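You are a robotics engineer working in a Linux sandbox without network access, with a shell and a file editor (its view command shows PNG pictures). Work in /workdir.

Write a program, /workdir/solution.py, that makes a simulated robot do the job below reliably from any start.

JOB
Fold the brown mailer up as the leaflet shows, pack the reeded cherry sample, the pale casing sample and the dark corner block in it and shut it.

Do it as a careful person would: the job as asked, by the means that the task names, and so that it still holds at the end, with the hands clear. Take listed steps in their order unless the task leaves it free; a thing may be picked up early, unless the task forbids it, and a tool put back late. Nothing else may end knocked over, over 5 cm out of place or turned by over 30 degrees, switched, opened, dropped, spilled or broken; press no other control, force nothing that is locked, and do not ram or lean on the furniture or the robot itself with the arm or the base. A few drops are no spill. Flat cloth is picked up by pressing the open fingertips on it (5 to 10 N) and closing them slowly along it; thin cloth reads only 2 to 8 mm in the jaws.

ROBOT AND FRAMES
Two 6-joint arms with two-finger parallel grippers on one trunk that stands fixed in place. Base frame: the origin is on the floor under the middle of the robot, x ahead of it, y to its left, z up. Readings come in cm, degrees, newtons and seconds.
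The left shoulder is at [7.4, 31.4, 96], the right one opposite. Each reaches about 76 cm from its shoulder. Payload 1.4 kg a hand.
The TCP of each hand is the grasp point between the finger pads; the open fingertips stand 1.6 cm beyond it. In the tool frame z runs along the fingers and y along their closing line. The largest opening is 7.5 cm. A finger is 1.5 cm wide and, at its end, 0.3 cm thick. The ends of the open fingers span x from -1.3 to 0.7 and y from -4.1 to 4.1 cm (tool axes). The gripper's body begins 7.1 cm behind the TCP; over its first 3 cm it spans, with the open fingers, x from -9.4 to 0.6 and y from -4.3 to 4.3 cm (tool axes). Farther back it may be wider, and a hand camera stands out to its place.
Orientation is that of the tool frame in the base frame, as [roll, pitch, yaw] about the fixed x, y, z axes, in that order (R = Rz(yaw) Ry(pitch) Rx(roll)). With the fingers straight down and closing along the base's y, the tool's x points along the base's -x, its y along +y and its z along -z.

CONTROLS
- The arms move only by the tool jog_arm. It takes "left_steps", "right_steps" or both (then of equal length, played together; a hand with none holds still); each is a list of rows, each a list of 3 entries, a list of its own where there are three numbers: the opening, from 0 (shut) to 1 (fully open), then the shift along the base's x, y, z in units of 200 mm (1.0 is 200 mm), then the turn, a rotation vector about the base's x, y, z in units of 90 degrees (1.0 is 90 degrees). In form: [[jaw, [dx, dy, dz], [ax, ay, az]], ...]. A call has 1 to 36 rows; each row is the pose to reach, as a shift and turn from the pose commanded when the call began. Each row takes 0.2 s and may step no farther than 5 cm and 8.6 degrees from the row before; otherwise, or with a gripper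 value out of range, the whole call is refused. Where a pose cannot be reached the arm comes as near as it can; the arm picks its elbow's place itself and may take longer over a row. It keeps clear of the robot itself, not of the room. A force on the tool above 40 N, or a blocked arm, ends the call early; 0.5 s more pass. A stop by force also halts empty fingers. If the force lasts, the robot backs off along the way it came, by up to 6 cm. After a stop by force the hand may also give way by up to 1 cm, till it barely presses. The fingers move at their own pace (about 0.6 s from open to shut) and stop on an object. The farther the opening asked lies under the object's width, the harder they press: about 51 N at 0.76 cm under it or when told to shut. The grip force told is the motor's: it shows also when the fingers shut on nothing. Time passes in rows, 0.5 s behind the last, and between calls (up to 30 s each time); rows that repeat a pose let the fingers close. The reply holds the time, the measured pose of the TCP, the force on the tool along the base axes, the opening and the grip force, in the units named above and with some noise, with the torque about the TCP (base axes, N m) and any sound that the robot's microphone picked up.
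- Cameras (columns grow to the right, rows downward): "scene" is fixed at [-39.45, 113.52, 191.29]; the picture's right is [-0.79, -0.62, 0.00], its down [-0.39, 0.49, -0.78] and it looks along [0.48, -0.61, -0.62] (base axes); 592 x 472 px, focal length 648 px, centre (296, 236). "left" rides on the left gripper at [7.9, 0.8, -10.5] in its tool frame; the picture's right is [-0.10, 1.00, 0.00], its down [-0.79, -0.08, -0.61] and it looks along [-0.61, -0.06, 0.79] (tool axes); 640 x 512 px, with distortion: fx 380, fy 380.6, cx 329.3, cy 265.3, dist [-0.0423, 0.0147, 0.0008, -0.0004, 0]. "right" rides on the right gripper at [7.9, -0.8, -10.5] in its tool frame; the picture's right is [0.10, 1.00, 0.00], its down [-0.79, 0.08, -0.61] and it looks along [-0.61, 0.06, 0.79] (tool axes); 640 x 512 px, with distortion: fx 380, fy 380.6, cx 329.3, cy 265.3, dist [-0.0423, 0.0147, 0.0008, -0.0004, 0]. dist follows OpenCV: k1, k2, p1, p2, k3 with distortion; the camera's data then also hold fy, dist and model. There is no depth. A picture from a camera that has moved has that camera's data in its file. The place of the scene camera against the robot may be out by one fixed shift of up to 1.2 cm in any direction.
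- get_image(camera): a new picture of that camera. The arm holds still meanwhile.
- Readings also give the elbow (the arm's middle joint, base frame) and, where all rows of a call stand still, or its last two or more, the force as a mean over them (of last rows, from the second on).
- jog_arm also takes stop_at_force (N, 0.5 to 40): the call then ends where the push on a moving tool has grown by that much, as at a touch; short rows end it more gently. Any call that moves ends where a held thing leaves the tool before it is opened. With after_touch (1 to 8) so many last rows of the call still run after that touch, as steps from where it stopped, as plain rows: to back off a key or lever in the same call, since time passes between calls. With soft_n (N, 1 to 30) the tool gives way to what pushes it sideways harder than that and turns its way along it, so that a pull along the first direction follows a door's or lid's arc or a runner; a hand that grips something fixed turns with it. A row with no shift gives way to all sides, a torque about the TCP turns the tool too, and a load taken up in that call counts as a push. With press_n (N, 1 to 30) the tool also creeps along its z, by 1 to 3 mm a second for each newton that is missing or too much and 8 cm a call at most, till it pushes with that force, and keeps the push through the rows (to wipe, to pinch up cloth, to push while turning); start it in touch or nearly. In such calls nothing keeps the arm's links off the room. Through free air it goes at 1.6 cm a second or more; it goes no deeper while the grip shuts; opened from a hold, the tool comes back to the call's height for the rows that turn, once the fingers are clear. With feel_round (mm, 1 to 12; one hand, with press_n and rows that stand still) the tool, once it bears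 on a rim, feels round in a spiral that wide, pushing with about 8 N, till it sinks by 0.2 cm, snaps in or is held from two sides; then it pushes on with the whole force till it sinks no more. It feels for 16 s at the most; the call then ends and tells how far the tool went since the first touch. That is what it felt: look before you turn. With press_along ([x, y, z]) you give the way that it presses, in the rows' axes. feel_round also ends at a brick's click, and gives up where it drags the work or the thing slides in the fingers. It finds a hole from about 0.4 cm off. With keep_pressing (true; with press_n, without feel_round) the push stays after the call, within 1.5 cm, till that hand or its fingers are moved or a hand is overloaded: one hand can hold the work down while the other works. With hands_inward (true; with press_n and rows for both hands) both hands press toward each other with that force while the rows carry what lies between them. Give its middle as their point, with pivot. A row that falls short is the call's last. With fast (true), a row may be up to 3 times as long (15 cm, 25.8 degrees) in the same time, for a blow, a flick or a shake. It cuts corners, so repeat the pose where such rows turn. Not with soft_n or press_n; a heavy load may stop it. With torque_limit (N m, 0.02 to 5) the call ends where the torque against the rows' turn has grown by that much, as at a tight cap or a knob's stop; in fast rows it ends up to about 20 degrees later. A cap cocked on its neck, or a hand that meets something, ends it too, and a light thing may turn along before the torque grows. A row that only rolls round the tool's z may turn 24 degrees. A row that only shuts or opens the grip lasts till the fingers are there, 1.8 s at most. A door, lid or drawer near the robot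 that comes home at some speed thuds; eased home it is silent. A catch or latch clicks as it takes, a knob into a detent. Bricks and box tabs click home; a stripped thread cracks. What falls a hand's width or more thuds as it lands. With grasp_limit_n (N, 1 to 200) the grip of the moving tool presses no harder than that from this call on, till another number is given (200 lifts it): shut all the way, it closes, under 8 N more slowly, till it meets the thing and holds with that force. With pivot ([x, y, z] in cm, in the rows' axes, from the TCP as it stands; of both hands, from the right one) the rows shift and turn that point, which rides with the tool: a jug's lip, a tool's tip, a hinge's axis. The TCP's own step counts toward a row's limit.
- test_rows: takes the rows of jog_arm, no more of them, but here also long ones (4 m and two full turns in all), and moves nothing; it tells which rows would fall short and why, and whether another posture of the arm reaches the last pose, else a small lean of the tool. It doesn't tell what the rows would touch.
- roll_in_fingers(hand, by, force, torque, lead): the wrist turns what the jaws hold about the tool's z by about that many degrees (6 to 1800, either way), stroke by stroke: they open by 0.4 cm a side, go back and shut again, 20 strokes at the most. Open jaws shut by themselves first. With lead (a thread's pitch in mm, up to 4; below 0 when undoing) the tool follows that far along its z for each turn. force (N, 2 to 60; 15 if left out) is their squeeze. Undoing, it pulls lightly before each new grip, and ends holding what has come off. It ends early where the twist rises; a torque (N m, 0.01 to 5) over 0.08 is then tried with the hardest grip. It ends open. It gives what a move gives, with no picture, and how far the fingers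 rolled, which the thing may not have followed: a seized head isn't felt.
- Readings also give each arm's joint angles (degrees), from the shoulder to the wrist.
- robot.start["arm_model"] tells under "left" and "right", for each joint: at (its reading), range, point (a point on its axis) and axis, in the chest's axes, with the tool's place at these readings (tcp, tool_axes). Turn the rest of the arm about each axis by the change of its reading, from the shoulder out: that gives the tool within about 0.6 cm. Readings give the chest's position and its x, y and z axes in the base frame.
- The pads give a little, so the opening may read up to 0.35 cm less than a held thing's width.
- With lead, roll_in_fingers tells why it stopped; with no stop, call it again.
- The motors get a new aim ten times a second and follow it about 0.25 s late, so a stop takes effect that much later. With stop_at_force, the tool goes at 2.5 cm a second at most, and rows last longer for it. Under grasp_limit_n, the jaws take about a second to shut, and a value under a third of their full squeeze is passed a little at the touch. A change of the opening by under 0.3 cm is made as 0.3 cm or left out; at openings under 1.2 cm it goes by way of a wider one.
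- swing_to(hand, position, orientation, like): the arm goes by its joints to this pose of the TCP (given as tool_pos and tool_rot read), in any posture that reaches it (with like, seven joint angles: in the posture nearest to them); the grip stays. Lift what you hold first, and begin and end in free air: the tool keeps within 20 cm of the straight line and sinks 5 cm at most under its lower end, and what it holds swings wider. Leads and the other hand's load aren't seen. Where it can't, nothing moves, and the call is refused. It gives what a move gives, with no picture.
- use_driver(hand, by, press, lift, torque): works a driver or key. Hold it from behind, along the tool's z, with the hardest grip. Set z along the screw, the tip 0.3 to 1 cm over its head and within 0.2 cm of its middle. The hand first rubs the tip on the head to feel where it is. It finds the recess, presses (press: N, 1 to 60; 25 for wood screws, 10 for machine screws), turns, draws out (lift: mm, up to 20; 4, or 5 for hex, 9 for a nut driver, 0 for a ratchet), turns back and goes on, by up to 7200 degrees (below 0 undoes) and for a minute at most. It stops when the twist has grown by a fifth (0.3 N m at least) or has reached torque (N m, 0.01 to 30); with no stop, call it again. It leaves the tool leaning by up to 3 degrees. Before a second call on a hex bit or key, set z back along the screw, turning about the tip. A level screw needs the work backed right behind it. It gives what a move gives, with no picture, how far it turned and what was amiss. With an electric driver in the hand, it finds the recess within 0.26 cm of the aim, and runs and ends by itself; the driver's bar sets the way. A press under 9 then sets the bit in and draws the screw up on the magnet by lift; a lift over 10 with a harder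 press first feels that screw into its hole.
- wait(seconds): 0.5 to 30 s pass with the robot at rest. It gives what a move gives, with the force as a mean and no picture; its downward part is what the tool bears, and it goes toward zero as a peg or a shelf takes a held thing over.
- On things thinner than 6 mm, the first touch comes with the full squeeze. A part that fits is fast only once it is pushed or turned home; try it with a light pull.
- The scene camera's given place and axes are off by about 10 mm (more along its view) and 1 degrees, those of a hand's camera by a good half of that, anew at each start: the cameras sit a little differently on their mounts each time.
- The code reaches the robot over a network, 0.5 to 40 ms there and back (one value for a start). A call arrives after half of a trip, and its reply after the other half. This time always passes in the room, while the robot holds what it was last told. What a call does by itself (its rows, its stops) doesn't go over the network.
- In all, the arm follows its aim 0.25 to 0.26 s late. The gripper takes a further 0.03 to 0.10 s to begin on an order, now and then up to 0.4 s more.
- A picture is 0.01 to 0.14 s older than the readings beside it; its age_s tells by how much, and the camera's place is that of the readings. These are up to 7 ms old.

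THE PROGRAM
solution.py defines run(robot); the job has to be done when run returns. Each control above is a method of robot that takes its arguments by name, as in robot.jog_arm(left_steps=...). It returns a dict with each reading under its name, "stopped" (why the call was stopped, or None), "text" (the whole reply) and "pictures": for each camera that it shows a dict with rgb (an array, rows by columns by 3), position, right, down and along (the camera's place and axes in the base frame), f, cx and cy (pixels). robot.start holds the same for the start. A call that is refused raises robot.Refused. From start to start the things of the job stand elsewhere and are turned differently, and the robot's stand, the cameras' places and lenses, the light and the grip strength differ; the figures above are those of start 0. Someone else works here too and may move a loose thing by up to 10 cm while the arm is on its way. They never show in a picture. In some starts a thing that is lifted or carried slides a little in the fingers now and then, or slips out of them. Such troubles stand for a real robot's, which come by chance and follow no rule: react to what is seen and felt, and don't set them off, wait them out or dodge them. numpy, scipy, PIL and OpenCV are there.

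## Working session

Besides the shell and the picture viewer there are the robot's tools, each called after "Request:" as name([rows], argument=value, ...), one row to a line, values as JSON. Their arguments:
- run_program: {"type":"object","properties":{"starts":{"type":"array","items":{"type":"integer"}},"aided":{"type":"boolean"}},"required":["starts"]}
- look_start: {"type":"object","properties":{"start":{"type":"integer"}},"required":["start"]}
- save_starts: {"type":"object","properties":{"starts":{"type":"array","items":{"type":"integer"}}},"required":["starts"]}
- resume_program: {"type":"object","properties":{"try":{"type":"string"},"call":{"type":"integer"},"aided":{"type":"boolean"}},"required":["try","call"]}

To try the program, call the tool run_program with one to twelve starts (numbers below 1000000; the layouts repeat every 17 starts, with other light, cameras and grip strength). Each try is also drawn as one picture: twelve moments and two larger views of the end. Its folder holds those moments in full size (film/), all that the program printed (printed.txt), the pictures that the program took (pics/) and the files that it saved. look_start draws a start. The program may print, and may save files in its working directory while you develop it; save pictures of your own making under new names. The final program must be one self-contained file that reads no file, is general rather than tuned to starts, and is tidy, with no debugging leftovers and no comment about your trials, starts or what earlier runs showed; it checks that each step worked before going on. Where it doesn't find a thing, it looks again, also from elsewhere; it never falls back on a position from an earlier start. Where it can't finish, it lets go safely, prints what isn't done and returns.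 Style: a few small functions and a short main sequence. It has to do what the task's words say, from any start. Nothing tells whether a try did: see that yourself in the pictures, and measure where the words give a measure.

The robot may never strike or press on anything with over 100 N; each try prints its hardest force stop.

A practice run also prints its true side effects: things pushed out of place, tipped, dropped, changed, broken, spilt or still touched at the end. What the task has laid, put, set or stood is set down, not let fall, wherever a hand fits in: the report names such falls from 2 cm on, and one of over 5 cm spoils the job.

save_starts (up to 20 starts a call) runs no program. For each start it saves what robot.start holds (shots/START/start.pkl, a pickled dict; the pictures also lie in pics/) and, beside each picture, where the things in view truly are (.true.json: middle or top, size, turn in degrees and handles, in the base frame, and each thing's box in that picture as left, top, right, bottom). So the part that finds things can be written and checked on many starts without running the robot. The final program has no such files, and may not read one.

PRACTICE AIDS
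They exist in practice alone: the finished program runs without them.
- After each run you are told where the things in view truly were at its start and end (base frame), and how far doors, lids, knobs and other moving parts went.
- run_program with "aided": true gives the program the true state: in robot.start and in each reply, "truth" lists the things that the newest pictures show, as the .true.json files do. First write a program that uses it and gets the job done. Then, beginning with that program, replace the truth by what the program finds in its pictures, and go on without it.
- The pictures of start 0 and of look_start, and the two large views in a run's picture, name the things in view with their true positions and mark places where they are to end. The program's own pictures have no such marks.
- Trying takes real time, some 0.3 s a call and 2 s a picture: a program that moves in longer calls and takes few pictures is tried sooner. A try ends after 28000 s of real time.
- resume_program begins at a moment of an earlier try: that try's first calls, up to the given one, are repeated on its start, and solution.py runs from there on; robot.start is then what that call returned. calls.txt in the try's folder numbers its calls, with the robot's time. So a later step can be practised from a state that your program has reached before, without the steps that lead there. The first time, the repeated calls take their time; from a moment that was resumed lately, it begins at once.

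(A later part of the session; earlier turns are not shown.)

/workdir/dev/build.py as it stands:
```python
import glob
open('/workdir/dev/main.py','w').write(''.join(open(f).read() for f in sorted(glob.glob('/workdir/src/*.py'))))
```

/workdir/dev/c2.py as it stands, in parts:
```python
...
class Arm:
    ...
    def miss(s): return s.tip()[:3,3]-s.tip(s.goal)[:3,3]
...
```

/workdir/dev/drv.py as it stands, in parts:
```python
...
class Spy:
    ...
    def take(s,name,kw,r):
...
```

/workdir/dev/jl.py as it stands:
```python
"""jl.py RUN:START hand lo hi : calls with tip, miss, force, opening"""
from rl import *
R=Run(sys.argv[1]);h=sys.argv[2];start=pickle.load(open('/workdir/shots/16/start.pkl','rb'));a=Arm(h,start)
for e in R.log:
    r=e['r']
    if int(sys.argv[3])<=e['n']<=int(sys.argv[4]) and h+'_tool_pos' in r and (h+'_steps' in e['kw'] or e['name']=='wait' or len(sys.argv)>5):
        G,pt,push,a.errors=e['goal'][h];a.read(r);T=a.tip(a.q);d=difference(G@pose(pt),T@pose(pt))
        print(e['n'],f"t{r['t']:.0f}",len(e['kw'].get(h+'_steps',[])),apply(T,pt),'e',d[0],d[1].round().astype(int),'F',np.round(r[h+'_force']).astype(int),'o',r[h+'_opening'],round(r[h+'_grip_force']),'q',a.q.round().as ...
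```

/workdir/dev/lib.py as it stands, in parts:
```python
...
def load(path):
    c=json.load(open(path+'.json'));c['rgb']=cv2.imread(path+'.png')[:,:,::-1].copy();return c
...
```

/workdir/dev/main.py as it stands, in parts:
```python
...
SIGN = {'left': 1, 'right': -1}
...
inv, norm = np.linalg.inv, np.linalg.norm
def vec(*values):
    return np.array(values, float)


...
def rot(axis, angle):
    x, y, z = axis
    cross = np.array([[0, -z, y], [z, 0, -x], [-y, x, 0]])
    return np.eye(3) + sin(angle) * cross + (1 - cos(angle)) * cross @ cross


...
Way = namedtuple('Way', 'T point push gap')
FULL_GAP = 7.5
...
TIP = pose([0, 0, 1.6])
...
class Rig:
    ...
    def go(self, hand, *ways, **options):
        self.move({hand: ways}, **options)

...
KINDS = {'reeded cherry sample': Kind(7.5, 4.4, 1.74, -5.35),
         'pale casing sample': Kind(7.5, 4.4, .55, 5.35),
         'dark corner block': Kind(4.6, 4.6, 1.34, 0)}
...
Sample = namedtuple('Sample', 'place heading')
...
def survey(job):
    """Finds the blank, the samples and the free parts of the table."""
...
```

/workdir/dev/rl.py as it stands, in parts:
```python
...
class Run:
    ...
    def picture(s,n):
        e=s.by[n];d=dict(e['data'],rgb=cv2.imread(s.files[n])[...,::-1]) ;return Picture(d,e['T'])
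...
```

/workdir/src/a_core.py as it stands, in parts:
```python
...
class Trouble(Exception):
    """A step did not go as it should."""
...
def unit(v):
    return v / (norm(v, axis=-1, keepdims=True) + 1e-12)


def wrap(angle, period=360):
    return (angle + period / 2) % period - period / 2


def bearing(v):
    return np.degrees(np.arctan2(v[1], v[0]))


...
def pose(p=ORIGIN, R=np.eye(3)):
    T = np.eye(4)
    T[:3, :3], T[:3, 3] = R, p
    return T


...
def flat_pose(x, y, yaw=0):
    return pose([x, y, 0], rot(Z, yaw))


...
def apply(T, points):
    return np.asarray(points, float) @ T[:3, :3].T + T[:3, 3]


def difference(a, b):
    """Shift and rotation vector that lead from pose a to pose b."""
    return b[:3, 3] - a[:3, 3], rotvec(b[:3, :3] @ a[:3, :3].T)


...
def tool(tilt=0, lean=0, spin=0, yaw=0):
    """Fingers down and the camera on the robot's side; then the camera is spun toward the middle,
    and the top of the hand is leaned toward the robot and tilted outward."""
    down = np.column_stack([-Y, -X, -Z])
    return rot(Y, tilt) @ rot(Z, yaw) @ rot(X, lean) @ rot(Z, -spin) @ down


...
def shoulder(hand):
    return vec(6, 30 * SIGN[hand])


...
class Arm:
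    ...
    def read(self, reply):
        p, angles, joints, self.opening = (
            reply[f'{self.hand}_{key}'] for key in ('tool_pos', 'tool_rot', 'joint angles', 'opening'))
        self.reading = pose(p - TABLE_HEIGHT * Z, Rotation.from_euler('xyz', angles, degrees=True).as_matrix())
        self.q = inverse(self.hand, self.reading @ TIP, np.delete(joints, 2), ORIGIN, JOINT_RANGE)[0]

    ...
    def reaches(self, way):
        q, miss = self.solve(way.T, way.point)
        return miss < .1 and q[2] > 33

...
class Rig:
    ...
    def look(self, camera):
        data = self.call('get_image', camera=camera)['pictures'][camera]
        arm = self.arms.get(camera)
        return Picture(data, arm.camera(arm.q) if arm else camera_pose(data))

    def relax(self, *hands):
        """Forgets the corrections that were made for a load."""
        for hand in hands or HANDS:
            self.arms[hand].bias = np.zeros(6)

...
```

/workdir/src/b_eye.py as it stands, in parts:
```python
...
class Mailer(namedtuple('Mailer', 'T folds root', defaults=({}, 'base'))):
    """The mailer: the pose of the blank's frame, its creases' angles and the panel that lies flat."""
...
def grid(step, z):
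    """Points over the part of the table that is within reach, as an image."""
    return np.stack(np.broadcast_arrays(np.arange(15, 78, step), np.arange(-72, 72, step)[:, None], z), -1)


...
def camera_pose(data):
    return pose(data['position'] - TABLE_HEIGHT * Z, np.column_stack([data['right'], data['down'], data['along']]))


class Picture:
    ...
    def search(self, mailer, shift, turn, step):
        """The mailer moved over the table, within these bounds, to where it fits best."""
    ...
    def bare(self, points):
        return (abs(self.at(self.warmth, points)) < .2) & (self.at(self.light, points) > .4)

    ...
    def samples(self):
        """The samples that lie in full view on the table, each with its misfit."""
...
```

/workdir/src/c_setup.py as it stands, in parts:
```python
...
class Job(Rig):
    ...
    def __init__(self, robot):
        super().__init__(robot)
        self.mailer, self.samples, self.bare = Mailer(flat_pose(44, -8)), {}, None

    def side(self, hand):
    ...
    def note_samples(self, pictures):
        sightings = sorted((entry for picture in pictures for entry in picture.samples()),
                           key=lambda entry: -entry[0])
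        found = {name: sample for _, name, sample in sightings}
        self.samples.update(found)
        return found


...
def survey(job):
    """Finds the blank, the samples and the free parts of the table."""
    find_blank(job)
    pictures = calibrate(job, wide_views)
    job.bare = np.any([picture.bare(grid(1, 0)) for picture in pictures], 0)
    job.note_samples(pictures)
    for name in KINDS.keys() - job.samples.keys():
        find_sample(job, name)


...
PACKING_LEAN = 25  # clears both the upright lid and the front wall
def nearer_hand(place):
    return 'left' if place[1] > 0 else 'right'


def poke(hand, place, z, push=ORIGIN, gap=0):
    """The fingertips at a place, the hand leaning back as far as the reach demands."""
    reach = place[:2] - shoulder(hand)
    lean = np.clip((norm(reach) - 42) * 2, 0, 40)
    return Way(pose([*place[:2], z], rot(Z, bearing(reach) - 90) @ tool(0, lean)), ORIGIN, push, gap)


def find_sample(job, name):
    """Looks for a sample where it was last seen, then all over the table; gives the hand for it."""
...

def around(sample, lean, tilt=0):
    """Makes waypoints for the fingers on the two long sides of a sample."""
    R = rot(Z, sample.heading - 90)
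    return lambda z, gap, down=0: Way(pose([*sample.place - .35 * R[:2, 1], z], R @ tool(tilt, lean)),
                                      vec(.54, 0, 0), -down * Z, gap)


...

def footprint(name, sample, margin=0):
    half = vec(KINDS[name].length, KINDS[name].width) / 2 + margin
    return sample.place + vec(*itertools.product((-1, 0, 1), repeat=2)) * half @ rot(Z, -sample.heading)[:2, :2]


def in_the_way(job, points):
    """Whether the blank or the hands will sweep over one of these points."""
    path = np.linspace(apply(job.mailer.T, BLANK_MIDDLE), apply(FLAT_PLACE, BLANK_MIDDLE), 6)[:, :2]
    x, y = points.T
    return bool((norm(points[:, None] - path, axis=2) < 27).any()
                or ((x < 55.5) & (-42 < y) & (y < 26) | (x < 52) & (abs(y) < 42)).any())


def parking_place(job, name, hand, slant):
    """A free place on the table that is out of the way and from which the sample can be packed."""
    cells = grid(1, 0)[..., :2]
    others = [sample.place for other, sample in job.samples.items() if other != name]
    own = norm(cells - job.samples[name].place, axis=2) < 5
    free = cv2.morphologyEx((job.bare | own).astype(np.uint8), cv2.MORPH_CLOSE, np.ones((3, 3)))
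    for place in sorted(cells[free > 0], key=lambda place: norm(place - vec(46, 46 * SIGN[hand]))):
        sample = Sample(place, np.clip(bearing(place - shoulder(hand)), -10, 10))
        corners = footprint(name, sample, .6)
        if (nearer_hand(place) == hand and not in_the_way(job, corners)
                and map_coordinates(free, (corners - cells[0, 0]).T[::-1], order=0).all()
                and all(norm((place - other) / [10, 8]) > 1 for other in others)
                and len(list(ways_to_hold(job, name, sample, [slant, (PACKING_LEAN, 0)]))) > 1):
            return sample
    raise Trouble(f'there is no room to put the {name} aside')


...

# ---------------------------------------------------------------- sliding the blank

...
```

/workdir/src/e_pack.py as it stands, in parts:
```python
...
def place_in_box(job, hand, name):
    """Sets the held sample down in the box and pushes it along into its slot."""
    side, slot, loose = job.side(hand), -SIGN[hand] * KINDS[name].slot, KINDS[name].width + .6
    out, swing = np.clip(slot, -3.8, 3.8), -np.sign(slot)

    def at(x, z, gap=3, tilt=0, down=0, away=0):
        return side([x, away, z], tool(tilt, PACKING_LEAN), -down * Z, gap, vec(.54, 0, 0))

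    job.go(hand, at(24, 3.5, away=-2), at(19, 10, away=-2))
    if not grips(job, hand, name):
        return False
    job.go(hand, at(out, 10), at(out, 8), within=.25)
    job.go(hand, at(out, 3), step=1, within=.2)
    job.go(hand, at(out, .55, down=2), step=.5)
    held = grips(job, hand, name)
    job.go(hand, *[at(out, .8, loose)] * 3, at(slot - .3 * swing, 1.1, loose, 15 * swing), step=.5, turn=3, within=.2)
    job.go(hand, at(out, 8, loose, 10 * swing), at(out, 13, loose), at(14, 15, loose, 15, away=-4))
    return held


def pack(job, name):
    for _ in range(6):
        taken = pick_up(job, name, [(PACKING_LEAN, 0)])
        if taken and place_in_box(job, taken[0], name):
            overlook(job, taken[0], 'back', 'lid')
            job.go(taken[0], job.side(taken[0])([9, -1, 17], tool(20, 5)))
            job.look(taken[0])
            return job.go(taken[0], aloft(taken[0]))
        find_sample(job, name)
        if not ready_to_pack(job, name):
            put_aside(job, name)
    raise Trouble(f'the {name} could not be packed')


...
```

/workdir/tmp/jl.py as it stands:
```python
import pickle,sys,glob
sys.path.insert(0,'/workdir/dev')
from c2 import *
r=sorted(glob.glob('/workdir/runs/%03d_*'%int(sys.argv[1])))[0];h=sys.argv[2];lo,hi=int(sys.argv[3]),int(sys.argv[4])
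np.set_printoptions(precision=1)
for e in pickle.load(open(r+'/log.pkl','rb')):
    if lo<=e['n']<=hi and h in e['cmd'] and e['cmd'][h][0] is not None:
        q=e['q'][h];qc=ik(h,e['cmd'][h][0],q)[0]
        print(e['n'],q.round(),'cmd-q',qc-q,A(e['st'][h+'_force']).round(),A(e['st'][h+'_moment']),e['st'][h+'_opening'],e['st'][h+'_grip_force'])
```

View /workdir/tmp/m.png

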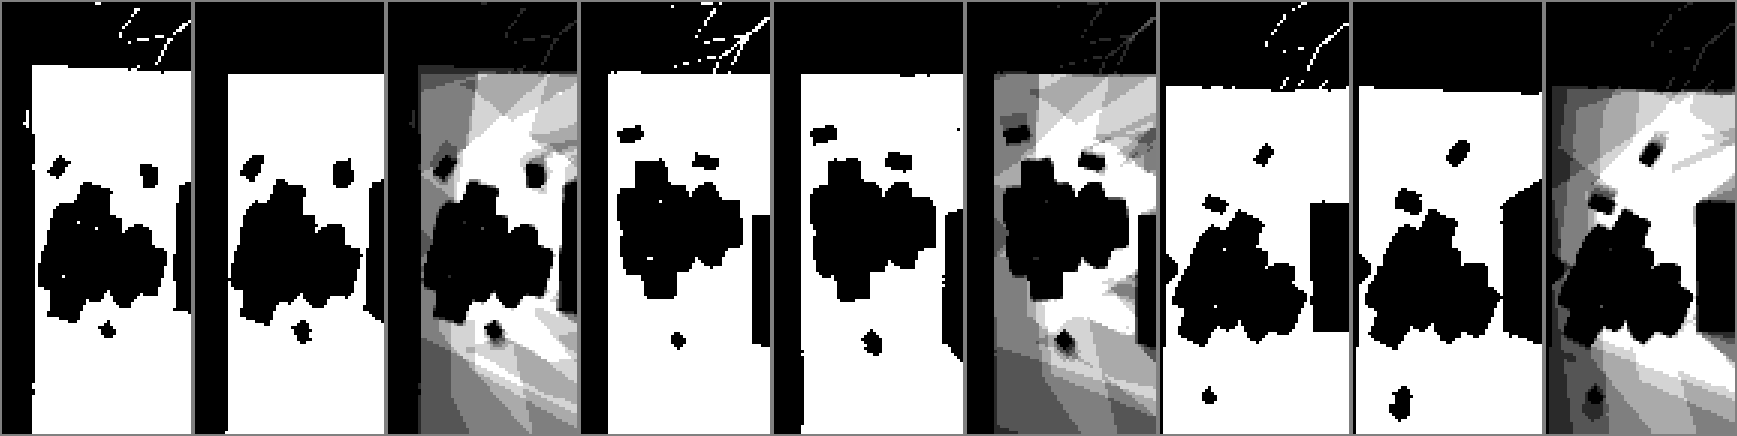

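```bash
cd /workdir; cat > tmp/t6.py <<'E'
import sys;sys.path.insert(0,'/workdir/dev')
from rl import *
for r in '86:14','86:16','86:6':
    R=Run(r);job,n,truth=pickle.load(open(R.d+'/survey.pkl','rb'));out=[]
    for k in R.files:
        if k>4:
            e=R.by[k];h=e['kw']['camera'];a=job.arms[h]
            j=max(i for i in range(k) if h+'_tool_pos' in R.by[i]['r']);a.read(R.by[j]['r'])
            d=difference(a.reading@TIP@a.mount,camera_pose(e['data']));out.append(f"{k}:{norm(d[0]):.2f}/{norm(d[1]):.1f}")
    print(r,*out)
print({k:v for k,v in e['data'].items()}, e['r'].keys())
E
python tmp/t6.py
```

```text
86:14 6:0.06/0.1 8:0.10/0.2 10:0.12/0.2 12:0.07/0.1 14:0.04/0.1 16:0.04/0.1 19:0.05/0.2 21:0.05/0.1 23:0.09/0.1 25:0.05/0.1 27:0.02/0.1 29:0.04/0.1 32:0.07/0.1 34:0.07/0.2 44:0.01/0.1 46:0.07/0.1 48:0.10/0.1 58:0.05/0.0 60:0.06/0.1 65:0.02/0.1 67:0.05/0.1 72:0.06/0.1 74:0.05/0.1 79:0.05/0.1 81:0.09/0.1 86:0.07/0.1 88:0.10/0.1 93:0.06/0.1 95:0.08/0.1 100:0.08/0.1
86:16 6:0.02/0.1 8:0.05/0.0 10:0.13/0.2 12:0.04/0.0 14:0.03/0.1 16:0.05/0.1 19:0.03/0.1 21:0.05/0.1 23:0.08/0.0 25:0.01/0.1 27:0.08/0.1 29:0.06/0.1 32:0.05/0.0 34:0.05/0.0
86:6 6:0.01/0.1 8:0.03/0.1 10:0.04/0.0 12:0.03/0.1 14:0.04/0.1 16:0.02/0.1 19:0.04/0.1 21:0.09/0.1 23:0.05/0.1 25:0.03/0.1 27:0.04/0.1 29:0.03/0.1 32:0.09/0.1 34:0.04/0.0 44:0.12/0.5 46:0.03/0.1 48:0.06/0.0 54:0.04/0.0 56:0.05/0.1 58:0.10/0.1 64:0.04/0.1 66:0.02/0.1 68:0.05/0.1 74:0.05/0.1 76:0.05/0.1 78:0.07/0.1 84:0.01/0.1 86:0.02/0.1 88:0.07/0.1 97:0.07/0.1 99:0.03/0.1 101:0.07/0.1 111:0.05/0.1 113:0.03/0.0
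{'position': array([ 18.7,  15. , 109.8]), 'right': array([0.1, 1. , 0. ]), 'down': array([ 0.8, -0.1,  0.6]), 'along': array([ 0.6, -0. , -0.8]), 'f': 380.0, 'cx': 329.3, 'cy': 265.3, 'fy': 380.6, 'dist': array([-0.,  0.,  0., -0.,  0.]), 'model': 'radial', 'age_s': 0.026} dict_keys(['stopped', 'text', 'taken', 'truth'])
```

```bash
cd /workdir; python - <<'E'
import re
p='src/c_setup.py';s=open(p).read()
def rep(a,b,cnt=1):
    global s
    assert s.count(a)==cnt,(a,s.count(a));s=s.replace(a,b)
rep("""        self.mailer, self.samples, self.bare = Mailer(flat_pose(44, -8)), {}, None
""","""        self.mailer, self.samples = Mailer(flat_pose(44, -8)), {}
        self.bare = None  # the free parts of the table
        self.grip = None  # the waypoint of the hand that holds the box
""")
rep("""    job.bare = np.any([picture.bare(grid(1, 0)) for picture in pictures], 0)
""","""    job.bare = sum(picture.bare(grid(1, 0)) for picture in pictures) > sum(
        picture.at(picture.light, grid(1, 0)) > .4 for picture in pictures) / 2
""")
a=s.index('def around(');b=s.index('def footprint(')
s=s[:a]+'''def around(sample, lean):
    """Makes waypoints for the fingers on the two long sides of a sample."""
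    R = rot(Z, sample.heading - 90)
    return lambda z, gap, down=0: Way(pose([*sample.place - .35 * R[:2, 1], z], R @ tool(0, lean)),
                                      vec(.54, 0, 0), -down * Z, gap)


def ways_to_hold(job, name, sample, leans):
    """Those of the leans at which a hand can hold the sample, each with the hand's heading."""
    hand, kind = nearer_hand(sample.place), KINDS[name]
    radial = bearing(sample.place - shoulder(hand))
    offsets = wrap(sample.heading - radial + np.arange(0, 360, 90 if kind.length == kind.width else 180))
    for lean in leans:
        for offset in sorted(offsets[abs(offsets) < 105], key=abs):
            held = Sample(sample.place, radial + offset)
            at = around(held, lean)
            camera_clear = lean == 0 or apply(at(0, 0).T, [9.5, 0, -12])[0] > 20.5
            if camera_clear and all(job.arms[hand].reaches(at(z, 0)) for z in (0, 8)):
                yield held, lean


def pull_closer(job, hand, place):
    """Hooks two fingertips behind a sample that lies too far off, and draws it in."""
    def at(distance, z, down=0):
        return poke(hand, shoulder(hand) + distance * unit(reach), z, -down * Z, 3)

    reach = place - shoulder(hand)
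    behind, nearer = min(norm(reach) + 7, 65), max(norm(reach) - 10, 46)
    job.go(hand, at(behind, 6), at(behind, 3), within=.3)
    job.go(hand, at(behind, 0, 1), at(behind, 0, 1), at(nearer, 0, 1), step=.8)
    job.go(hand, at(nearer + 1.5, 1), at(nearer + 1.5, 10))


def grips(job, hand, name):
    return abs(job.arms[hand].opening - KINDS[name].width) < .6


def pick_up(job, name, leans):
    """Takes a sample and lifts it a little; gives the hand and its lean, or None after a miss."""
    hand = find_sample(job, name)
    held, lean = next(ways_to_hold(job, name, job.samples[name], leans), (None, None))
    if not held:
        return pull_closer(job, hand, job.samples[name].place)
    above = around(held, lean)(0, FULL_GAP)
    job.relax()
    job.go(hand, above._replace(T=above.T @ pose(-10 * Z)), within=.3)
    job.note_samples([job.look(hand)])
    sample = job.samples[name]
    if norm(sample.place - held.place) > 2.5:
        return None
    at = around(Sample(sample.place, held.heading + np.clip(wrap(sample.heading - held.heading, 90), -8, 8)), lean)
    job.go(hand, at(3.5, FULL_GAP), within=.25)
    job.go(hand, at(.4, FULL_GAP), step=1, within=.25)
    job.go(hand, at(0, FULL_GAP, 1), *[at(-.1, gap, 2) for gap in (7, 6, 5, 4, 3, 3, 3)])
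    if not grips(job, hand, name):
        return job.go(hand, *[at(.5, FULL_GAP)] * 3, at(10, FULL_GAP))
    job.go(hand, at(3.5, 3))
    return hand, lean


'''+s[b:]
a=s.index('def parking_place(');b=s.index('# ---------------------------------------------------------------- sliding')
s=s[:a]+'''def parking_place(job, name, hand, lean):
    """A free place on the table, out of the way if possible, from which the sample can be packed."""
    cells = grid(1, 0)[..., :2]
    others = [sample.place for other, sample in job.samples.items() if other != name]
    own = norm(cells - job.samples[name].place, axis=2) < 5
    free = cv2.morphologyEx((job.bare | own).astype(np.uint8), cv2.MORPH_CLOSE, np.ones((5, 5)))
    spots = [Sample(place, np.clip(bearing(place - shoulder(hand)), -10, 10)) for place in cells[free > 0]
             if nearer_hand(place) == hand and norm(place - shoulder(hand)) < (47 + lean / 2)
             and all(norm((place - other) / [10, 8]) > 1 for other in others)]
    for spot in sorted(spots, key=lambda spot: (in_the_way(job, footprint(name, spot, .8)),
                                                norm(spot.place - vec(46, 46 * SIGN[hand])))):
        if (map_coordinates(free, (footprint(name, spot, 1.2) - cells[0, 0]).T[::-1], order=0).all()
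                and all(any(ways_to_hold(job, name, spot, [each])) for each in (lean, PACKING_LEAN))):
            return spot
    raise Trouble(f'there is no room to put the {name} aside')


def ready_to_pack(job, name):
    return any(ways_to_hold(job, name, job.samples[name], [PACKING_LEAN]))


def put_aside(job, name):
    """Moves a sample to where it is out of the way and easy to take."""
    for _ in range(9):
        if ready_to_pack(job, name) and not in_the_way(job, footprint(name, job.samples[name])):
            return
        if taken := pick_up(job, name, (PACKING_LEAN, 12, 36, 0)):
            hand, lean = taken
            job.samples[name] = parking_place(job, name, hand, lean)
            at = around(job.samples[name], lean)
            job.go(hand, at(3.5, 3), within=.3)
            job.go(hand, at(0, 3, 2), step=.6)
            job.go(hand, *[at(.3, 6.5)] * 3, at(8, 6.5))
        find_sample(job, name)
    raise Trouble(f'the {name} could not be put aside')


'''+s[b:]
open(p,'w').write(s)
p='src/e_pack.py';s=open(p).read()
rep("pick_up(job, name, [(PACKING_LEAN, 0)])","pick_up(job, name, [PACKING_LEAN])")
rep("at(out, .55, down=2)","at(out, .3, down=2)")
open(p,'w').write(s)
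E
python dev/build.py
cat > tmp/t7.py <<'E'
import sys,time;sys.path.insert(0,'/workdir/dev')
from rl import *
for r in '86:14','86:16','86:6':
    R=Run(r);job,n,truth=pickle.load(open(R.d+'/survey.pkl','rb'))
    for name in KINDS:
        t=time.time();w=list(ways_to_hold(job,name,job.samples[name],(25,12,36,0)))
        print(r,name,job.samples[name],[l for _,l in w],[parking_place(job,name,nearer_hand(job.samples[name].place),l).place for l in (25,12,36,0)],round(time.time()-t,1))
E
python tmp/t7.py
```

```text
86:14 reeded cherry sample Sample(place=array([33.5, 16.3]), heading=np.float64(53.97260284423828)) [25, 25, 12, 12, 36, 36, 0, 0] [array([56, 46]), array([56, 45]), array([56, 46]), array([46, 45])] 0.5
86:14 pale casing sample Sample(place=array([62.8, 13.4]), heading=np.float64(96.8427848815918)) [] [array([56, 46]), array([56, 45]), array([56, 46]), array([46, 45])] 0.4
86:14 dark corner block Sample(place=array([ 50. , -37.7]), heading=np.float64(29.74474334716797)) [25, 25, 12, 12, 36, 36, 0, 0] [array([ 46, -46]), array([ 46, -46]), array([ 46, -46]), array([ 46, -46])] 0.4
86:16 reeded cherry sample Sample(place=array([30.8, 27.2]), heading=np.float64(14.036251068115234)) [0] [array([51, 46]), array([51, 46]), array([51, 46]), array([47, 45])] 0.4
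86:16 pale casing sample Sample(place=array([55.5, 18.2]), heading=np.float64(165.06857299804688)) [25, 12, 36] [array([51, 46]), array([51, 46]), array([51, 46]), array([47, 45])] 0.4
86:16 dark corner block Sample(place=array([ 46.8, -40.5]), heading=np.float64(44.999759674072266)) [25, 25, 12, 12, 36, 36, 0, 0] [array([ 46, -46]), array([ 46, -46]), array([ 46, -46]), array([ 46, -46])] 0.5
86:6 reeded cherry sample Sample(place=array([32.9,  4. ]), heading=np.float64(159.1455535888672)) [12, 0] [array([57, 40]), array([57, 37]), array([57, 40]), array([46, 38])] 0.5
86:6 pale casing sample Sample(place=array([48.2, 20.7]), heading=np.float64(55.30488967895508)) [25, 12, 36, 0] [array([57, 40]), array([57, 37]), array([57, 40]), array([46, 38])] 0.5
86:6 dark corner block Sample(place=array([ 30.6, -59. ]), heading=np.float64(36.870018005371094)) [25, 25, 12, 12, 12, 36, 36, 0, 0, 0] [array([ 49, -51]), array([ 49, -51]), array([ 49, -51]), array([ 46, -52])] 0.5
```

Request:
run_program(starts=[16,14], aided=true)

```text
start 16: the program ran to its end; ended at 130 s after 98 calls; force stops 1, the hardest at 40 N; side effects: sample box right front ear is still touched; picture: runs/087_start16/film.png
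truly, at the start (base frame, cm): brown mailer middle [41.6, -4.5, 74.1], turned -86.0 degrees; reeded cherry sample middle [33.2, 26.8, 74.9], turned 104.0 degrees; brown mailer inside top [42.0, -4.5, 74.3], turned -86.0 degrees; pale casing sample middle [57.8, 17.8, 74.9], turned -105.0 degrees; dark corner block middle [48.6, -40.5, 74.9], turned -137.0 degrees; brown mailer right front ear middle [33.8, -17.1, 74.1], turned to -0.0 degrees (shut 90.0, open 0.0); brown mailer right outer wall middle [42.5, -17.5, 74.1], turned to -0.0 degrees (shut 90.0, open 0.0); brown mailer right wall top middle [42.8, -20.9, 74.1], turned to 0.0 degrees (shut 90.0, open 0.0); brown mailer right inner wall middle [43.1, -24.4, 74.1], turned to 0.0 degrees (shut 90.0, open 0.0); brown mailer front wall middle [32.8, -5.2, 74.1], turned to 0.0 degrees (shut 90.0, open 0.0); brown mailer right back ear middle [51.1, -15.8, 74.1], turned to 0.0 degrees (shut 90.0, open 0.0); brown mailer left front ear middle [32.0, 6.8, 74.1], turned to -0.0 degrees (shut 90.0, open 0.0); brown mailer left inner wall middle [40.1, 15.4, 74.1], turned to 0.0 degrees (shut 90.0, open 0.0); brown mailer left wall top middle [40.3, 11.9, 74.1], turned to 0.0 degrees (shut 90.0, open 0.0); brown mailer left outer wall middle [40.6, 8.5, 74.1], turned to -0.0 degrees (shut 90.0, open 0.0); brown mailer back wall middle [50.4, -3.8, 74.1], turned to -0.0 degrees (shut 90.0, open 0.0)
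truly, at the end (base frame, cm): brown mailer middle [45.3, -5.9, 74.1], turned -29.0 degrees; reeded cherry sample middle [58.1, 42.7, 74.9], turned 101.0 degrees; brown mailer inside top [45.5, -5.6, 74.3], turned -29.0 degrees; pale casing sample middle [59.9, 34.8, 74.9], turned -84.0 degrees; dark corner block middle [48.3, -45.8, 74.9], turned -101.0 degrees; brown mailer right front ear middle [51.7, -19.3, 74.2], turned to -0.0 degrees (shut 90.0, open 0.0); brown mailer left lid wing middle [44.0, 14.7, 74.2], turned to 0.0 degrees (shut 90.0, open 0.0); brown mailer left back ear middle [38.9, 7.4, 74.2], turned to 0.1 degrees (shut 90.0, open 0.0); brown mailer right outer wall middle [56.7, -12.1, 74.2], turned to 0.0 degrees (shut 90.0, open 0.0); brown mailer right wall top middle [59.8, -13.8, 74.2], turned to -0.1 degrees (shut 90.0, open 0.0); brown mailer right inner wall middle [62.8, -15.4, 74.2], turned to 0.1 degrees (shut 90.0, open 0.0); brown mailer front wall middle [41.1, -13.6, 74.2], turned to 0.0 degrees (shut 90.0, open 0.0); brown mailer lid middle [53.6, 9.4, 74.2], turned to -0.0 degrees (shut 90.0, open 0.0); brown mailer left outer wall middle [33.9, 0.3, 74.2], turned to 0.0 degrees (shut 90.0, open 0.0); brown mailer left wall top middle [30.8, 2.0, 74.2], turned to 0.0 degrees (shut 90.0, open 0.0); brown mailer back wall middle [49.5, 1.8, 74.2], turned to 0.0 degrees (shut 90.0, open 0.0)
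truly, parts that move: brown mailer right front ear turns from 90 (shut) to 0 (open) degrees: -0 at the start, -0 to -0 on the way, -0 at the end; brown mailer right outer wall turns from 90 (shut) to 0 (open) degrees: -0 at the start, -0 to 0.1 on the way, 0 at the end; brown mailer right wall top turns from 90 (shut) to 0 (open) degrees: 0 at the start, -0.1 to 0 on the way, -0.1 at the end; brown mailer right inner wall turns from 90 (shut) to 0 (open) degrees: 0 at the start, 0 to 0.2 on the way, 0.1 at the end; brown mailer front wall turns from 90 (shut) to 0 (open) degrees: 0 at the start, 0 to 0.1 on the way, 0 at the end; brown mailer right back ear turns from 90 (shut) to 0 (open) degrees: 0 at the start, 0 to 0 on the way, 0 at the end; brown mailer left front ear turns from 90 (shut) to 0 (open) degrees: -0 at the start, -0 to -0 on the way, -0 at the end; brown mailer left inner wall turns from 90 (shut) to 0 (open) degrees: 0 at the start, 0 to 0 on the way, 0 at the end
survey 30; FAIL 98 Trouble('stopped in row 11 (left hand): the force on the tool passed its limit at 40 N (the readings are from after the stop); the commanded pose is now the measured one')
real 133 sim 130

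start 14: the program ran to its end; ended at 905 s after 501 calls; force stops 0; side effects: none; picture: runs/087_start14/film.png
truly, at the start (base frame, cm): brown mailer middle [40.9, -12.5, 74.1], turned -105.0 degrees; reeded cherry sample middle [34.1, 15.5, 74.9], turned -37.0 degrees; brown mailer inside top [41.3, -12.6, 74.3], turned -105.0 degrees; pale casing sample middle [63.3, 12.5, 74.9], turned 7.0 degrees; dark corner block middle [49.8, -37.9, 74.9], turned 119.0 degrees; brown mailer left front ear middle [35.7, 1.4, 74.1], turned to -0.0 degrees (shut 90.0, open 0.0); brown mailer right front ear middle [29.4, -21.8, 74.1], turned to -0.0 degrees (shut 90.0, open 0.0); brown mailer left wall top middle [45.2, 3.5, 74.1], turned to 0.0 degrees (shut 90.0, open 0.0); brown mailer left inner wall middle [46.1, 6.8, 74.1], turned to 0.0 degrees (shut 90.0, open 0.0); brown mailer right outer wall middle [37.5, -25.0, 74.1], turned to -0.0 degrees (shut 90.0, open 0.0); brown mailer left outer wall middle [44.3, 0.1, 74.1], turned to -0.0 degrees (shut 90.0, open 0.0); brown mailer right wall top middle [36.6, -28.4, 74.1], turned to 0.0 degrees (shut 90.0, open 0.0); brown mailer right inner wall middle [35.7, -31.7, 74.1], turned to 0.0 degrees (shut 90.0, open 0.0); brown mailer front wall middle [32.5, -10.2, 74.1], turned to 0.0 degrees (shut 90.0, open 0.0); brown mailer right back ear middle [46.2, -26.3, 74.1], turned to 0.0 degrees (shut 90.0, open 0.0); brown mailer back wall middle [49.4, -14.8, 74.1], turned to -0.0 degrees (shut 90.0, open 0.0)
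truly, at the end (base frame, cm): brown mailer left wall top middle [43.7, 9.7, 80.5], turned to 83.3 degrees (shut 90.0, open 0.0); brown mailer left outer wall middle [43.6, 10.1, 77.3], turned to 89.6 degrees (shut 90.0, open 0.0); brown mailer left inner wall middle [43.7, 9.4, 77.4], turned to 96.0 degrees (shut 90.0, open 0.0); brown mailer left lid wing middle [43.9, 9.0, 77.9], turned to 89.1 degrees (shut 90.0, open 0.0); brown mailer right wall top middle [45.6, -9.2, 80.5], turned to 85.8 degrees (shut 90.0, open 0.0); brown mailer right outer wall middle [45.7, -9.5, 77.3], turned to 89.6 degrees (shut 90.0, open 0.0); brown mailer right inner wall middle [45.6, -8.8, 77.4], turned to 93.5 degrees (shut 90.0, open 0.0); brown mailer right lid wing middle [45.7, -8.4, 77.9], turned to 90.7 degrees (shut 90.0, open 0.0); brown mailer lid middle [44.7, 0.3, 80.2], turned to 91.5 degrees (shut 90.0, open 0.0); brown mailer front wall middle [39.0, -0.3, 77.3], turned to 89.3 degrees (shut 90.0, open 0.0); brown mailer tuck flap middle [39.3, -0.3, 77.2], turned to 88.1 degrees (shut 90.0, open 0.0)
truly, parts that move: brown mailer left front ear turns from 90 (shut) to 0 (open) degrees: -0 at the start, -1 to 145.6 on the way, 89.5 at the end; brown mailer right front ear turns from 90 (shut) to 0 (open) degrees: -0 at the start, -0 to 143.4 on the way, 89.5 at the end; brown mailer left wall top turns from 90 (shut) to 0 (open) degrees: 0 at the start, 0 to 146.5 on the way, 83.3 at the end; brown mailer left inner wall turns from 90 (shut) to 0 (open) degrees: 0 at the start, 0 to 108.4 on the way, 96 at the end; brown mailer right outer wall turns from 90 (shut) to 0 (open) degrees: -0 at the start, -0 to 90.4 on the way, 89.6 at the end; brown mailer left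 outer wall turns from 90 (shut) to 0 (open) degrees: -0 at the start, -0.5 to 90.4 on the way, 89.6 at the end; brown mailer right wall top turns from 90 (shut) to 0 (open) degrees: 0 at the start, -0.1 to 149 on the way, 85.8 at the end; brown mailer right inner wall turns from 90 (shut) to 0 (open) degrees: 0 at the start, 0 to 110.6 on the way, 93.5 at the end
survey 30; make_room 135; fold_back_wall 181; fold_front_wall 189; fold_right_side 271; fold_left_side 332; pack_samples 399; fold_wings 436; close_box 501; real 1232 sim 905
```

```bash
cd /workdir; cat > dev/lg.py <<'E'
"""lg.py RUN:START [lo hi]: compact log; for 'see' shows est/true of measured creases and pose error"""
import sys,re,glob
r=sys.argv[1].split(':');d=sorted(glob.glob('/workdir/runs/%03d_start%s'%(int(r[0]),r[1])))[0]
lo,hi=map(int,sys.argv[2:4]) if len(sys.argv)>3 else (0,9999)
L=open(d+'/log.txt').read().split('\n');i=0
while i<len(L):
    l=L[i];i+=1;m=re.match(r'#(\d+) t\d+ (.*)',l)
    if not m:
        if re.match(r'  File|main|\w*Error',l) and lo<=n<=hi: print(l.replace('File "/workdir/dev/','')[:120])
        continue
    n=int(m.group(1));t=m.group(2)
    if t.startswith('see'):
        e,b=L[i],L[i+1];i+=2
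        if not lo<=n<=hi: continue
        names=[''.join(w[0] for w in k.split()) for k in re.findall(r"'([^']+)'",t)]
        E=dict(re.findall(r'(\w+)=(-?\d+)',e));B=dict(re.findall(r'(\w+)=(-?\d+)',b))
        al={'b':'bw','f':'fw','t':'tf','rt':'rwt','lt':'lwt','ro':'row','lo':'low','rw':'rlw','lw':'llw','ri':'riw','li':'liw'}
        pe=re.search(r'est\[(.*?)\] y(\S+)',e);pb=re.search(r'box\[(.*?)\] y(\S+) t(\S+)',b)
        sh=re.search(r'\[([\d. ]+)\]',t).group(1).replace('.','').split()
        print(n,t.split()[1][0],'/'.join(sh),','.join(pe.group(1).split()[:2]),pe.group(2),('| '+pb.group(1).replace(' ','')+' '+pb.group(2)+' t'+pb.group(3)) if pb else '|',' '.join(f"{k}={E.get(k)}/{B.get(al.get(k,k),'-')}" for k in names),'|',' '.join(f'{k}={v}' for k,v in B.items() if k not in [al.get(x,x) for x in names] and not 86<int(v)<97))
    elif lo<=n<=hi and not t.startswith(('    ','samples')) or ('-s' in sys.argv and lo<=n<=hi): print(n,t.replace('np.float64','').replace('array','')[:150])
E
python dev/lg.py 87:14
```

```text
30 cal True [94. 95. 92. 92. 95. 93. 97. 83. 89. 93. 93. 94. 96. 78.] tips 13 est[ 40.3 -11.9   0. ] y-104.8  box[40.9, -12.5, 74.1] y-105 t0
30 STEP survey real 41
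38 pick_up reeded cherry sample ('left', 25)
38 parking_place reeded cherry sample Sample(place=([56, 43]), heading=(10.0))
52 pick_up dark corner block ('right', 25)
52 parking_place dark corner block Sample(place=([ 46, -46]), heading=(-10.0))
64 pull_closer left None
64 pick_up pale casing sample None
76 pick_up pale casing sample ('left', 25)
76 parking_place pale casing sample Sample(place=([57, 34]), heading=(4.484606009544626))
84 r 94 40.4,-11.8 -104.7 | 40.9,-12.5,74.1 -105 t0  | 
90 r 84 40.3,-8.5 -66.5 | 40.8,-9.0,74.2 -66 t0  | 
96 r 87 43.5,-7.5 -37.3 | 44.1,-8.1,74.2 -37 t0  | 
102 r 87 42.2,-7. -8.9 | 42.7,-7.5,74.2 -9 t0  | 
108 r 91 40.6,-9.5 -2.1 | 41.1,-10.0,74.1 -2 t0  | 
135 cal True [95. 92. 91. 91. 87. 69. 97. 92. 88. 88. 91. 55.] tips 16 est[40.8 -9.4  0. ] y-1.6  box[41.1, -10.0, 74.1] y-2 t0
135 STEP make_room real 197
138 r 82 40.8,-9.5 -1.5 | 41.2,-10.1,74.2 -2 t0  | 
145 done lift_edge False [0.0, 6.71]
153 done lift_edge True [0.0, 5.26]
155 done pinch_base True [0.0, 0.25]
161 done flip_base  [0.0, 0.23]
175 done overfold_back  [0.0, 0.23]
181 STEP fold_back_wall real 353
183 l 84/61/77/92/68/69 40.,2.1 0.8 | 40.6,1.7,79.9 1 t79 b=80/79 f=-1/- | 
189 STEP fold_front_wall real 377
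191 r 49/48 44.1,-0.8 -89.4 | 44.3,-1.5,74.2 -90 t0 b=79/79 f=90/87 | lbe=-13
206 done fold_ear  [0.23, 0.0]
208 r 55/56 43.3,-0.6 -88.9 | 43.5,-1.1,74.1 -89 t0 b=83/83 rbe=80/- | lbe=-13
222 done crease_top  [0.23, 0.0]
224 r 61/61 43.3,-0.2 -89.8 | 43.7,-0.8,74.2 -90 t0 b=83/83 rt=89/- | lbe=-13
232 done fold_ear  [0.23, 0.0]
234 r 62/62 43.6,-0.3 -89.4 | 43.9,-0.8,74.1 -89 t0 b=84/84 f=90/89 rbe=73/- rfe=80/85 rt=89/- | lbe=-13
238 done straighten_back  [0.23, 0.0]
240 r 73 43.4,-0.4 -89.9 | 43.8,-0.9,74.1 -90 t0 b=93/92 | lbe=-13 rfe=85
253 done raise_outer_wall  [0.23, 0.0]
255 r 56/56 43.4,0.1 -89.5 | 43.7,-0.7,74.1 -90 t0 b=91/91 ro=50/- rt=86/- | lbe=-13 rfe=86
269 HEARD click, click
269 done lock_inner_wall  [0.23, 2.05]
271 STEP fold_right_side real 654
273 l 63/61 43.4,-0.1 -88.4 | 43.4,-0.8,74.2 -90 t1 b=91/90 f=90/90 | rwt=85
283 done fold_ear  [0.0, 0.86]
285 l 75 43.1,-0.4 -90.0 | 43.5,-1.1,74.3 -90 t1 b=90/90 lbe=80/- | rwt=85
296 done crease_top  [0.0, 0.86]
298 l 60/60 43.,-0.8 -89.8 | 43.5,-1.3,74.2 -91 t1 b=90/90 lt=87/- | rwt=85
306 done fold_ear  [0.0, 0.86]
308 l 68/69 43.2,-0.4 -90.8 | 43.7,-1.1,74.2 -91 t0 b=90/90 f=90/90 lbe=80/- lfe=80/- lt=87/- | rwt=85
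318 done raise_outer_wall  [0.0, 0.86]
320 l 72 42.9,-0.8 -90.4 | 43.5,-1.2,74.2 -91 t1 b=86/88 lo=49/- lt=83/- | rwt=86
331 HEARD click, click
331 done lock_inner_wall  [2.05, 0.86]
332 STEP fold_left_side real 883
334 l 80 43.1,-0.3 -90.6 | 43.6,-1.2,74.1 -91 t0 b=85/- l=6/- | liw=97 lwt=83 rwt=86
342 pick_up reeded cherry sample ('left', 25)
351 done place_in_box True [5.0, 0.0]
353 l 78 43.4,-0.5 -91.6 | 43.9,-1.2,74.1 -92 t0 b=85/89 l=6/- | lwt=83 rwt=86
364 pick_up pale casing sample ('left', 25)
372 done place_in_box True [5.0, 0.0]
374 l 75 43.5,-0.8 -91.5 | 44.0,-1.6,74.1 -92 t0 b=85/89 l=7/- | lwt=83 rwt=86
386 pick_up dark corner block ('right', 25)
394 done place_in_box True [0.0, 5.21]
396 r 55/58 44.1,-0.9 -90.8 | 44.0,-1.5,74.1 -92 t0 b=90/89 l=0/- | lwt=83 rwt=86
399 STEP pack_samples real 1003
401 l 77 43.4,-1. -91.8 | 44.0,-1.5,74.1 -92 t0 b=85/89 l=6/- | lwt=83 rwt=86
404 done take_lid  [0.21, 0.0]
406 r 59/59 43.6,-0.8 -90.7 | 43.9,-1.5,74.1 -92 t0 b=85/90 l=9/- | lwt=83
415 done fold_wing  [0.21, 0.0]
417 r 70/69 43.8,-1.1 -92.8 | 43.8,-1.5,74.1 -93 t0 b=92/90 l=-1/- rw=83/91 | lwt=83 rwt=86
420 r 62/63 44.2,-1.1 -92.9 | 43.8,-1.5,74.1 -93 t0 b=95/- l=-5/- | lwt=83 rwt=86
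423 done take_lid  [5.21, 0.21]
425 l 95 44.,-0.9 -91.3 | 44.1,-1.5,74.2 -93 t0 b=85/90 l=8/- | lwt=83 rwt=86
433 done fold_wing  [0.0, 0.21]
435 l 84 44.6,-0.8 -91.0 | 44.1,-1.4,74.1 -94 t0 b=93/90 l=-3/- lw=86/85 | lwt=83 rwt=86
436 STEP fold_wings real 1119
438 l 83 43.4,0.4 -88.0 | 43.3,-0.4,74.2 -91 t0 b=93/90 l=-1/- | llw=85 rwt=86
457 done crease_tuck  [0.0, 3.0]
459 r 69/77 44.3,0.6 -86.5 | 44.3,0.0,74.1 -87 t0 b=92/90 l=-3/- t=60/59 | llw=85 lwt=83
495 done shut_lid  [0.0, 5.97]
498 l 81 44.3,1.1 -83.4 | 44.7,0.3,74.1 -84 t0 l=90/92 | lwt=83 rwt=86
500 r 69/69 44.5,0.8 -83.7 | 44.7,0.3,74.1 -84 t0 l=90/- | lwt=83 rwt=86
501 STEP close_box real 1232
```

View /workdir/runs/087_start14/film.png

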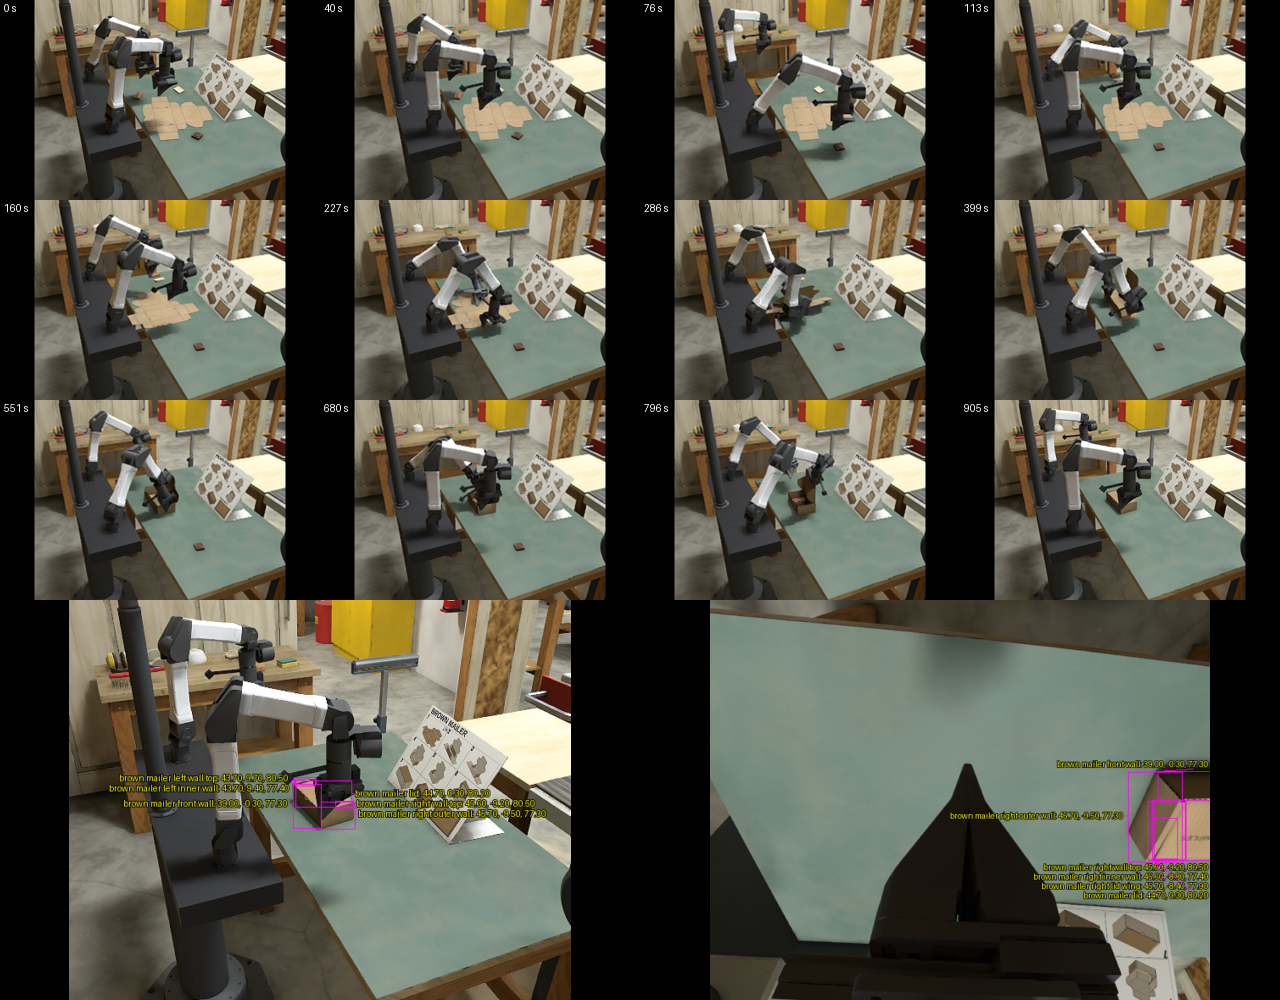

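```bash
cd /workdir; python dev/lg.py 87:16; python dev/jl.py 87:16 left 88 98;  python dev/jl.py 87:16 right 88 98; ls runs/087_start16/film; python dev/rl.py 2 1 87:16 f11 f12 95
```

```text
30 cal True [97. 97. 94. 20. 98. 96. 95. 87. 90. 91. 94. 97. 96. 82.] tips 14 est[39.3 -4.4  0. ] y-85.4  box[41.6, -4.5, 74.1] y-86 t0
30 STEP survey real 42
39 pick_up reeded cherry sample ('left', 0)
39 parking_place reeded cherry sample Sample(place=([46, 43]), heading=(10.0))
53 pick_up reeded cherry sample ('left', 25)
53 parking_place reeded cherry sample Sample(place=([56, 43]), heading=(10.0))
66 pick_up dark corner block ('right', 25)
66 parking_place dark corner block Sample(place=([ 46, -46]), heading=(-10.0))
80 pick_up pale casing sample ('left', 25)
80 parking_place pale casing sample Sample(place=([57, 35]), heading=(5.599339336520571))
89 r 96 39.3,-4.3 -85.4 | 41.6,-4.5,74.1 -86 t0  | 
95 r 17/93 41.7,-5.5 -51.4 | 43.9,-5.6,74.2 -51 t0  | 
98 STOPPED stopped in row 11 (left hand): the force on the tool passed its limit at 40 N (the readings are from after the stop); the commanded pose is no
98 Traceback (most recent call last):
  drv.py", line 62, in drive
  main.py", line 930, in make_room
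  main.py", line 917, in slide_blank
  main.py", line 307, in move
  main.py", line 341, in play
main.Trouble: stopped in row 11 (left hand): the force on the tool passed its limit at 40 N (the readings are from after
88 t112 7 [39.6 10.9 16.4] e [ 0.1  0.4 -0.1] [0 0 0] F [ 5 -1  1] o 0.0 43 q [19 19 97 43 72 22]  
90 t114 9 [56.9  8.1  1.9] e [ 0.1 -0.1  0.4] [ 0 -1  0] F [ 1 -1  2] o 0.0 44 q [23 56 68 22 90 -1]  
91 t116 4 [56.   8.5 -0.5] e [-0.8  0.3 -0.5] [1 2 0] F [-6  2  7] o 0.0 43 q [24 58 69 22 90 -1]  
92 t120 17 [37.7 12.2 -0.6] e [-0.7  0.3 -0.6] [0 2 0] F [ 6 -1  3] o 0.0 43 q [29 45 94 36 89 -1]  
93 t122 5 [38.4 12.1  5.9] e [ 0.   0.1 -0.1] [0 0 0] F [-1  1 -2] o 0.0 43 q [29 38 90 46 90 -1]  
94 t123 6 [39.5  8.7 16.5] e [-0.   0.1 -0. ] [0 0 0] F [ 2 -2  0] o 0.0 44 q [22 20 95 43 73 25]  
96 t126 8 [49.2 14.5  1.7] e [-0.1 -0.1  0.2] [0 0 0] F [0 0 2] o 0.0 44 q [20 52 73 40 90 -1]  
97 t127 3 [48.4 14.9 -0.5] e [-0.9  0.3 -0.5] [0 2 0] F [ 4 -3  5] o 0.0 44 q [20 55 73 39 89 -1]  
98 t130 18 [37.2 13.9 -0.5] e [ 9.2  6.1 -0.5] [ 2  3 18] F [-2  2  0] o 0.0 0 q [27 44 96 37 89 -1] stopped in row 11 (left hand): the force on the tool passed its limit at 40 N (the readings are from after the stop); the commanded pose is now the measured one 
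88 t112 7 [ 39.4 -18.9  16.5] e [-0.1 -0.  -0. ] [0 0 0] F [0 0 0] o 0.0 45 q [  7  16 101  47  71  13]  
90 t114 9 [ 40.6 -22.2   1.5] e [-0.1 -0.  -0. ] [0 0 0] F [0 1 2] o 0.0 45 q [13 41 97 37 91  3]  
91 t116 4 [ 40.3 -22.3  -0.3] e [-0.4 -0.1 -0.3] [0 1 0] F [ 0 -1  6] o 0.0 45 q [13 43 98 35 91  3]  
92 t120 17 [ 54.1 -18.5  -0.2] e [ 0.1  0.2 -0.2] [0 0 1] F [-5 -2  4] o 0.0 45 q [14 57 70 33 91  2]  
93 t122 5 [ 53.8 -18.9   5.7] e [-0.2 -0.2 -0.3] [0 0 0] F [ 0  0 -2] o 0.0 44 q [13 51 67 43 91  3]  
94 t123 6 [ 39.5 -20.8  16.5] e [-0.  -0.  -0.1] [0 0 0] F [2 0 0] o 0.0 45 q [  4  16 100  48  70  10]  
96 t126 8 [ 42.5 -20.2   1.6] e [0.2 0.2 0.1] [0 0 0] F [2 1 2] o 0.0 44 q [15 45 89 41 91  3]  
97 t127 3 [ 42.  -20.5  -0.3] e [-0.3 -0.1 -0.3] [0 1 0] F [1 0 6] o 0.0 44 q [15 47 91 38 91  3]  
98 t130 18 [ 52.1 -18.4  -0.1] e [-0.6 -0.3 -0.1] [0 1 0] F [3 1 0] o 0.0 44 q [14 56 71 37 91  3] stopped in row 11 (left hand): the force on the tool passed its limit at 40 N (the readings are from after the stop); the commanded pose is now the measured one 
00_0s.png
01_13s.png
02_26s.png
03_37s.png
04_48s.png
05_59s.png
06_72s.png
07_82s.png
08_93s.png
09_107s.png
10_122s.png
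11_130s.png
2
```

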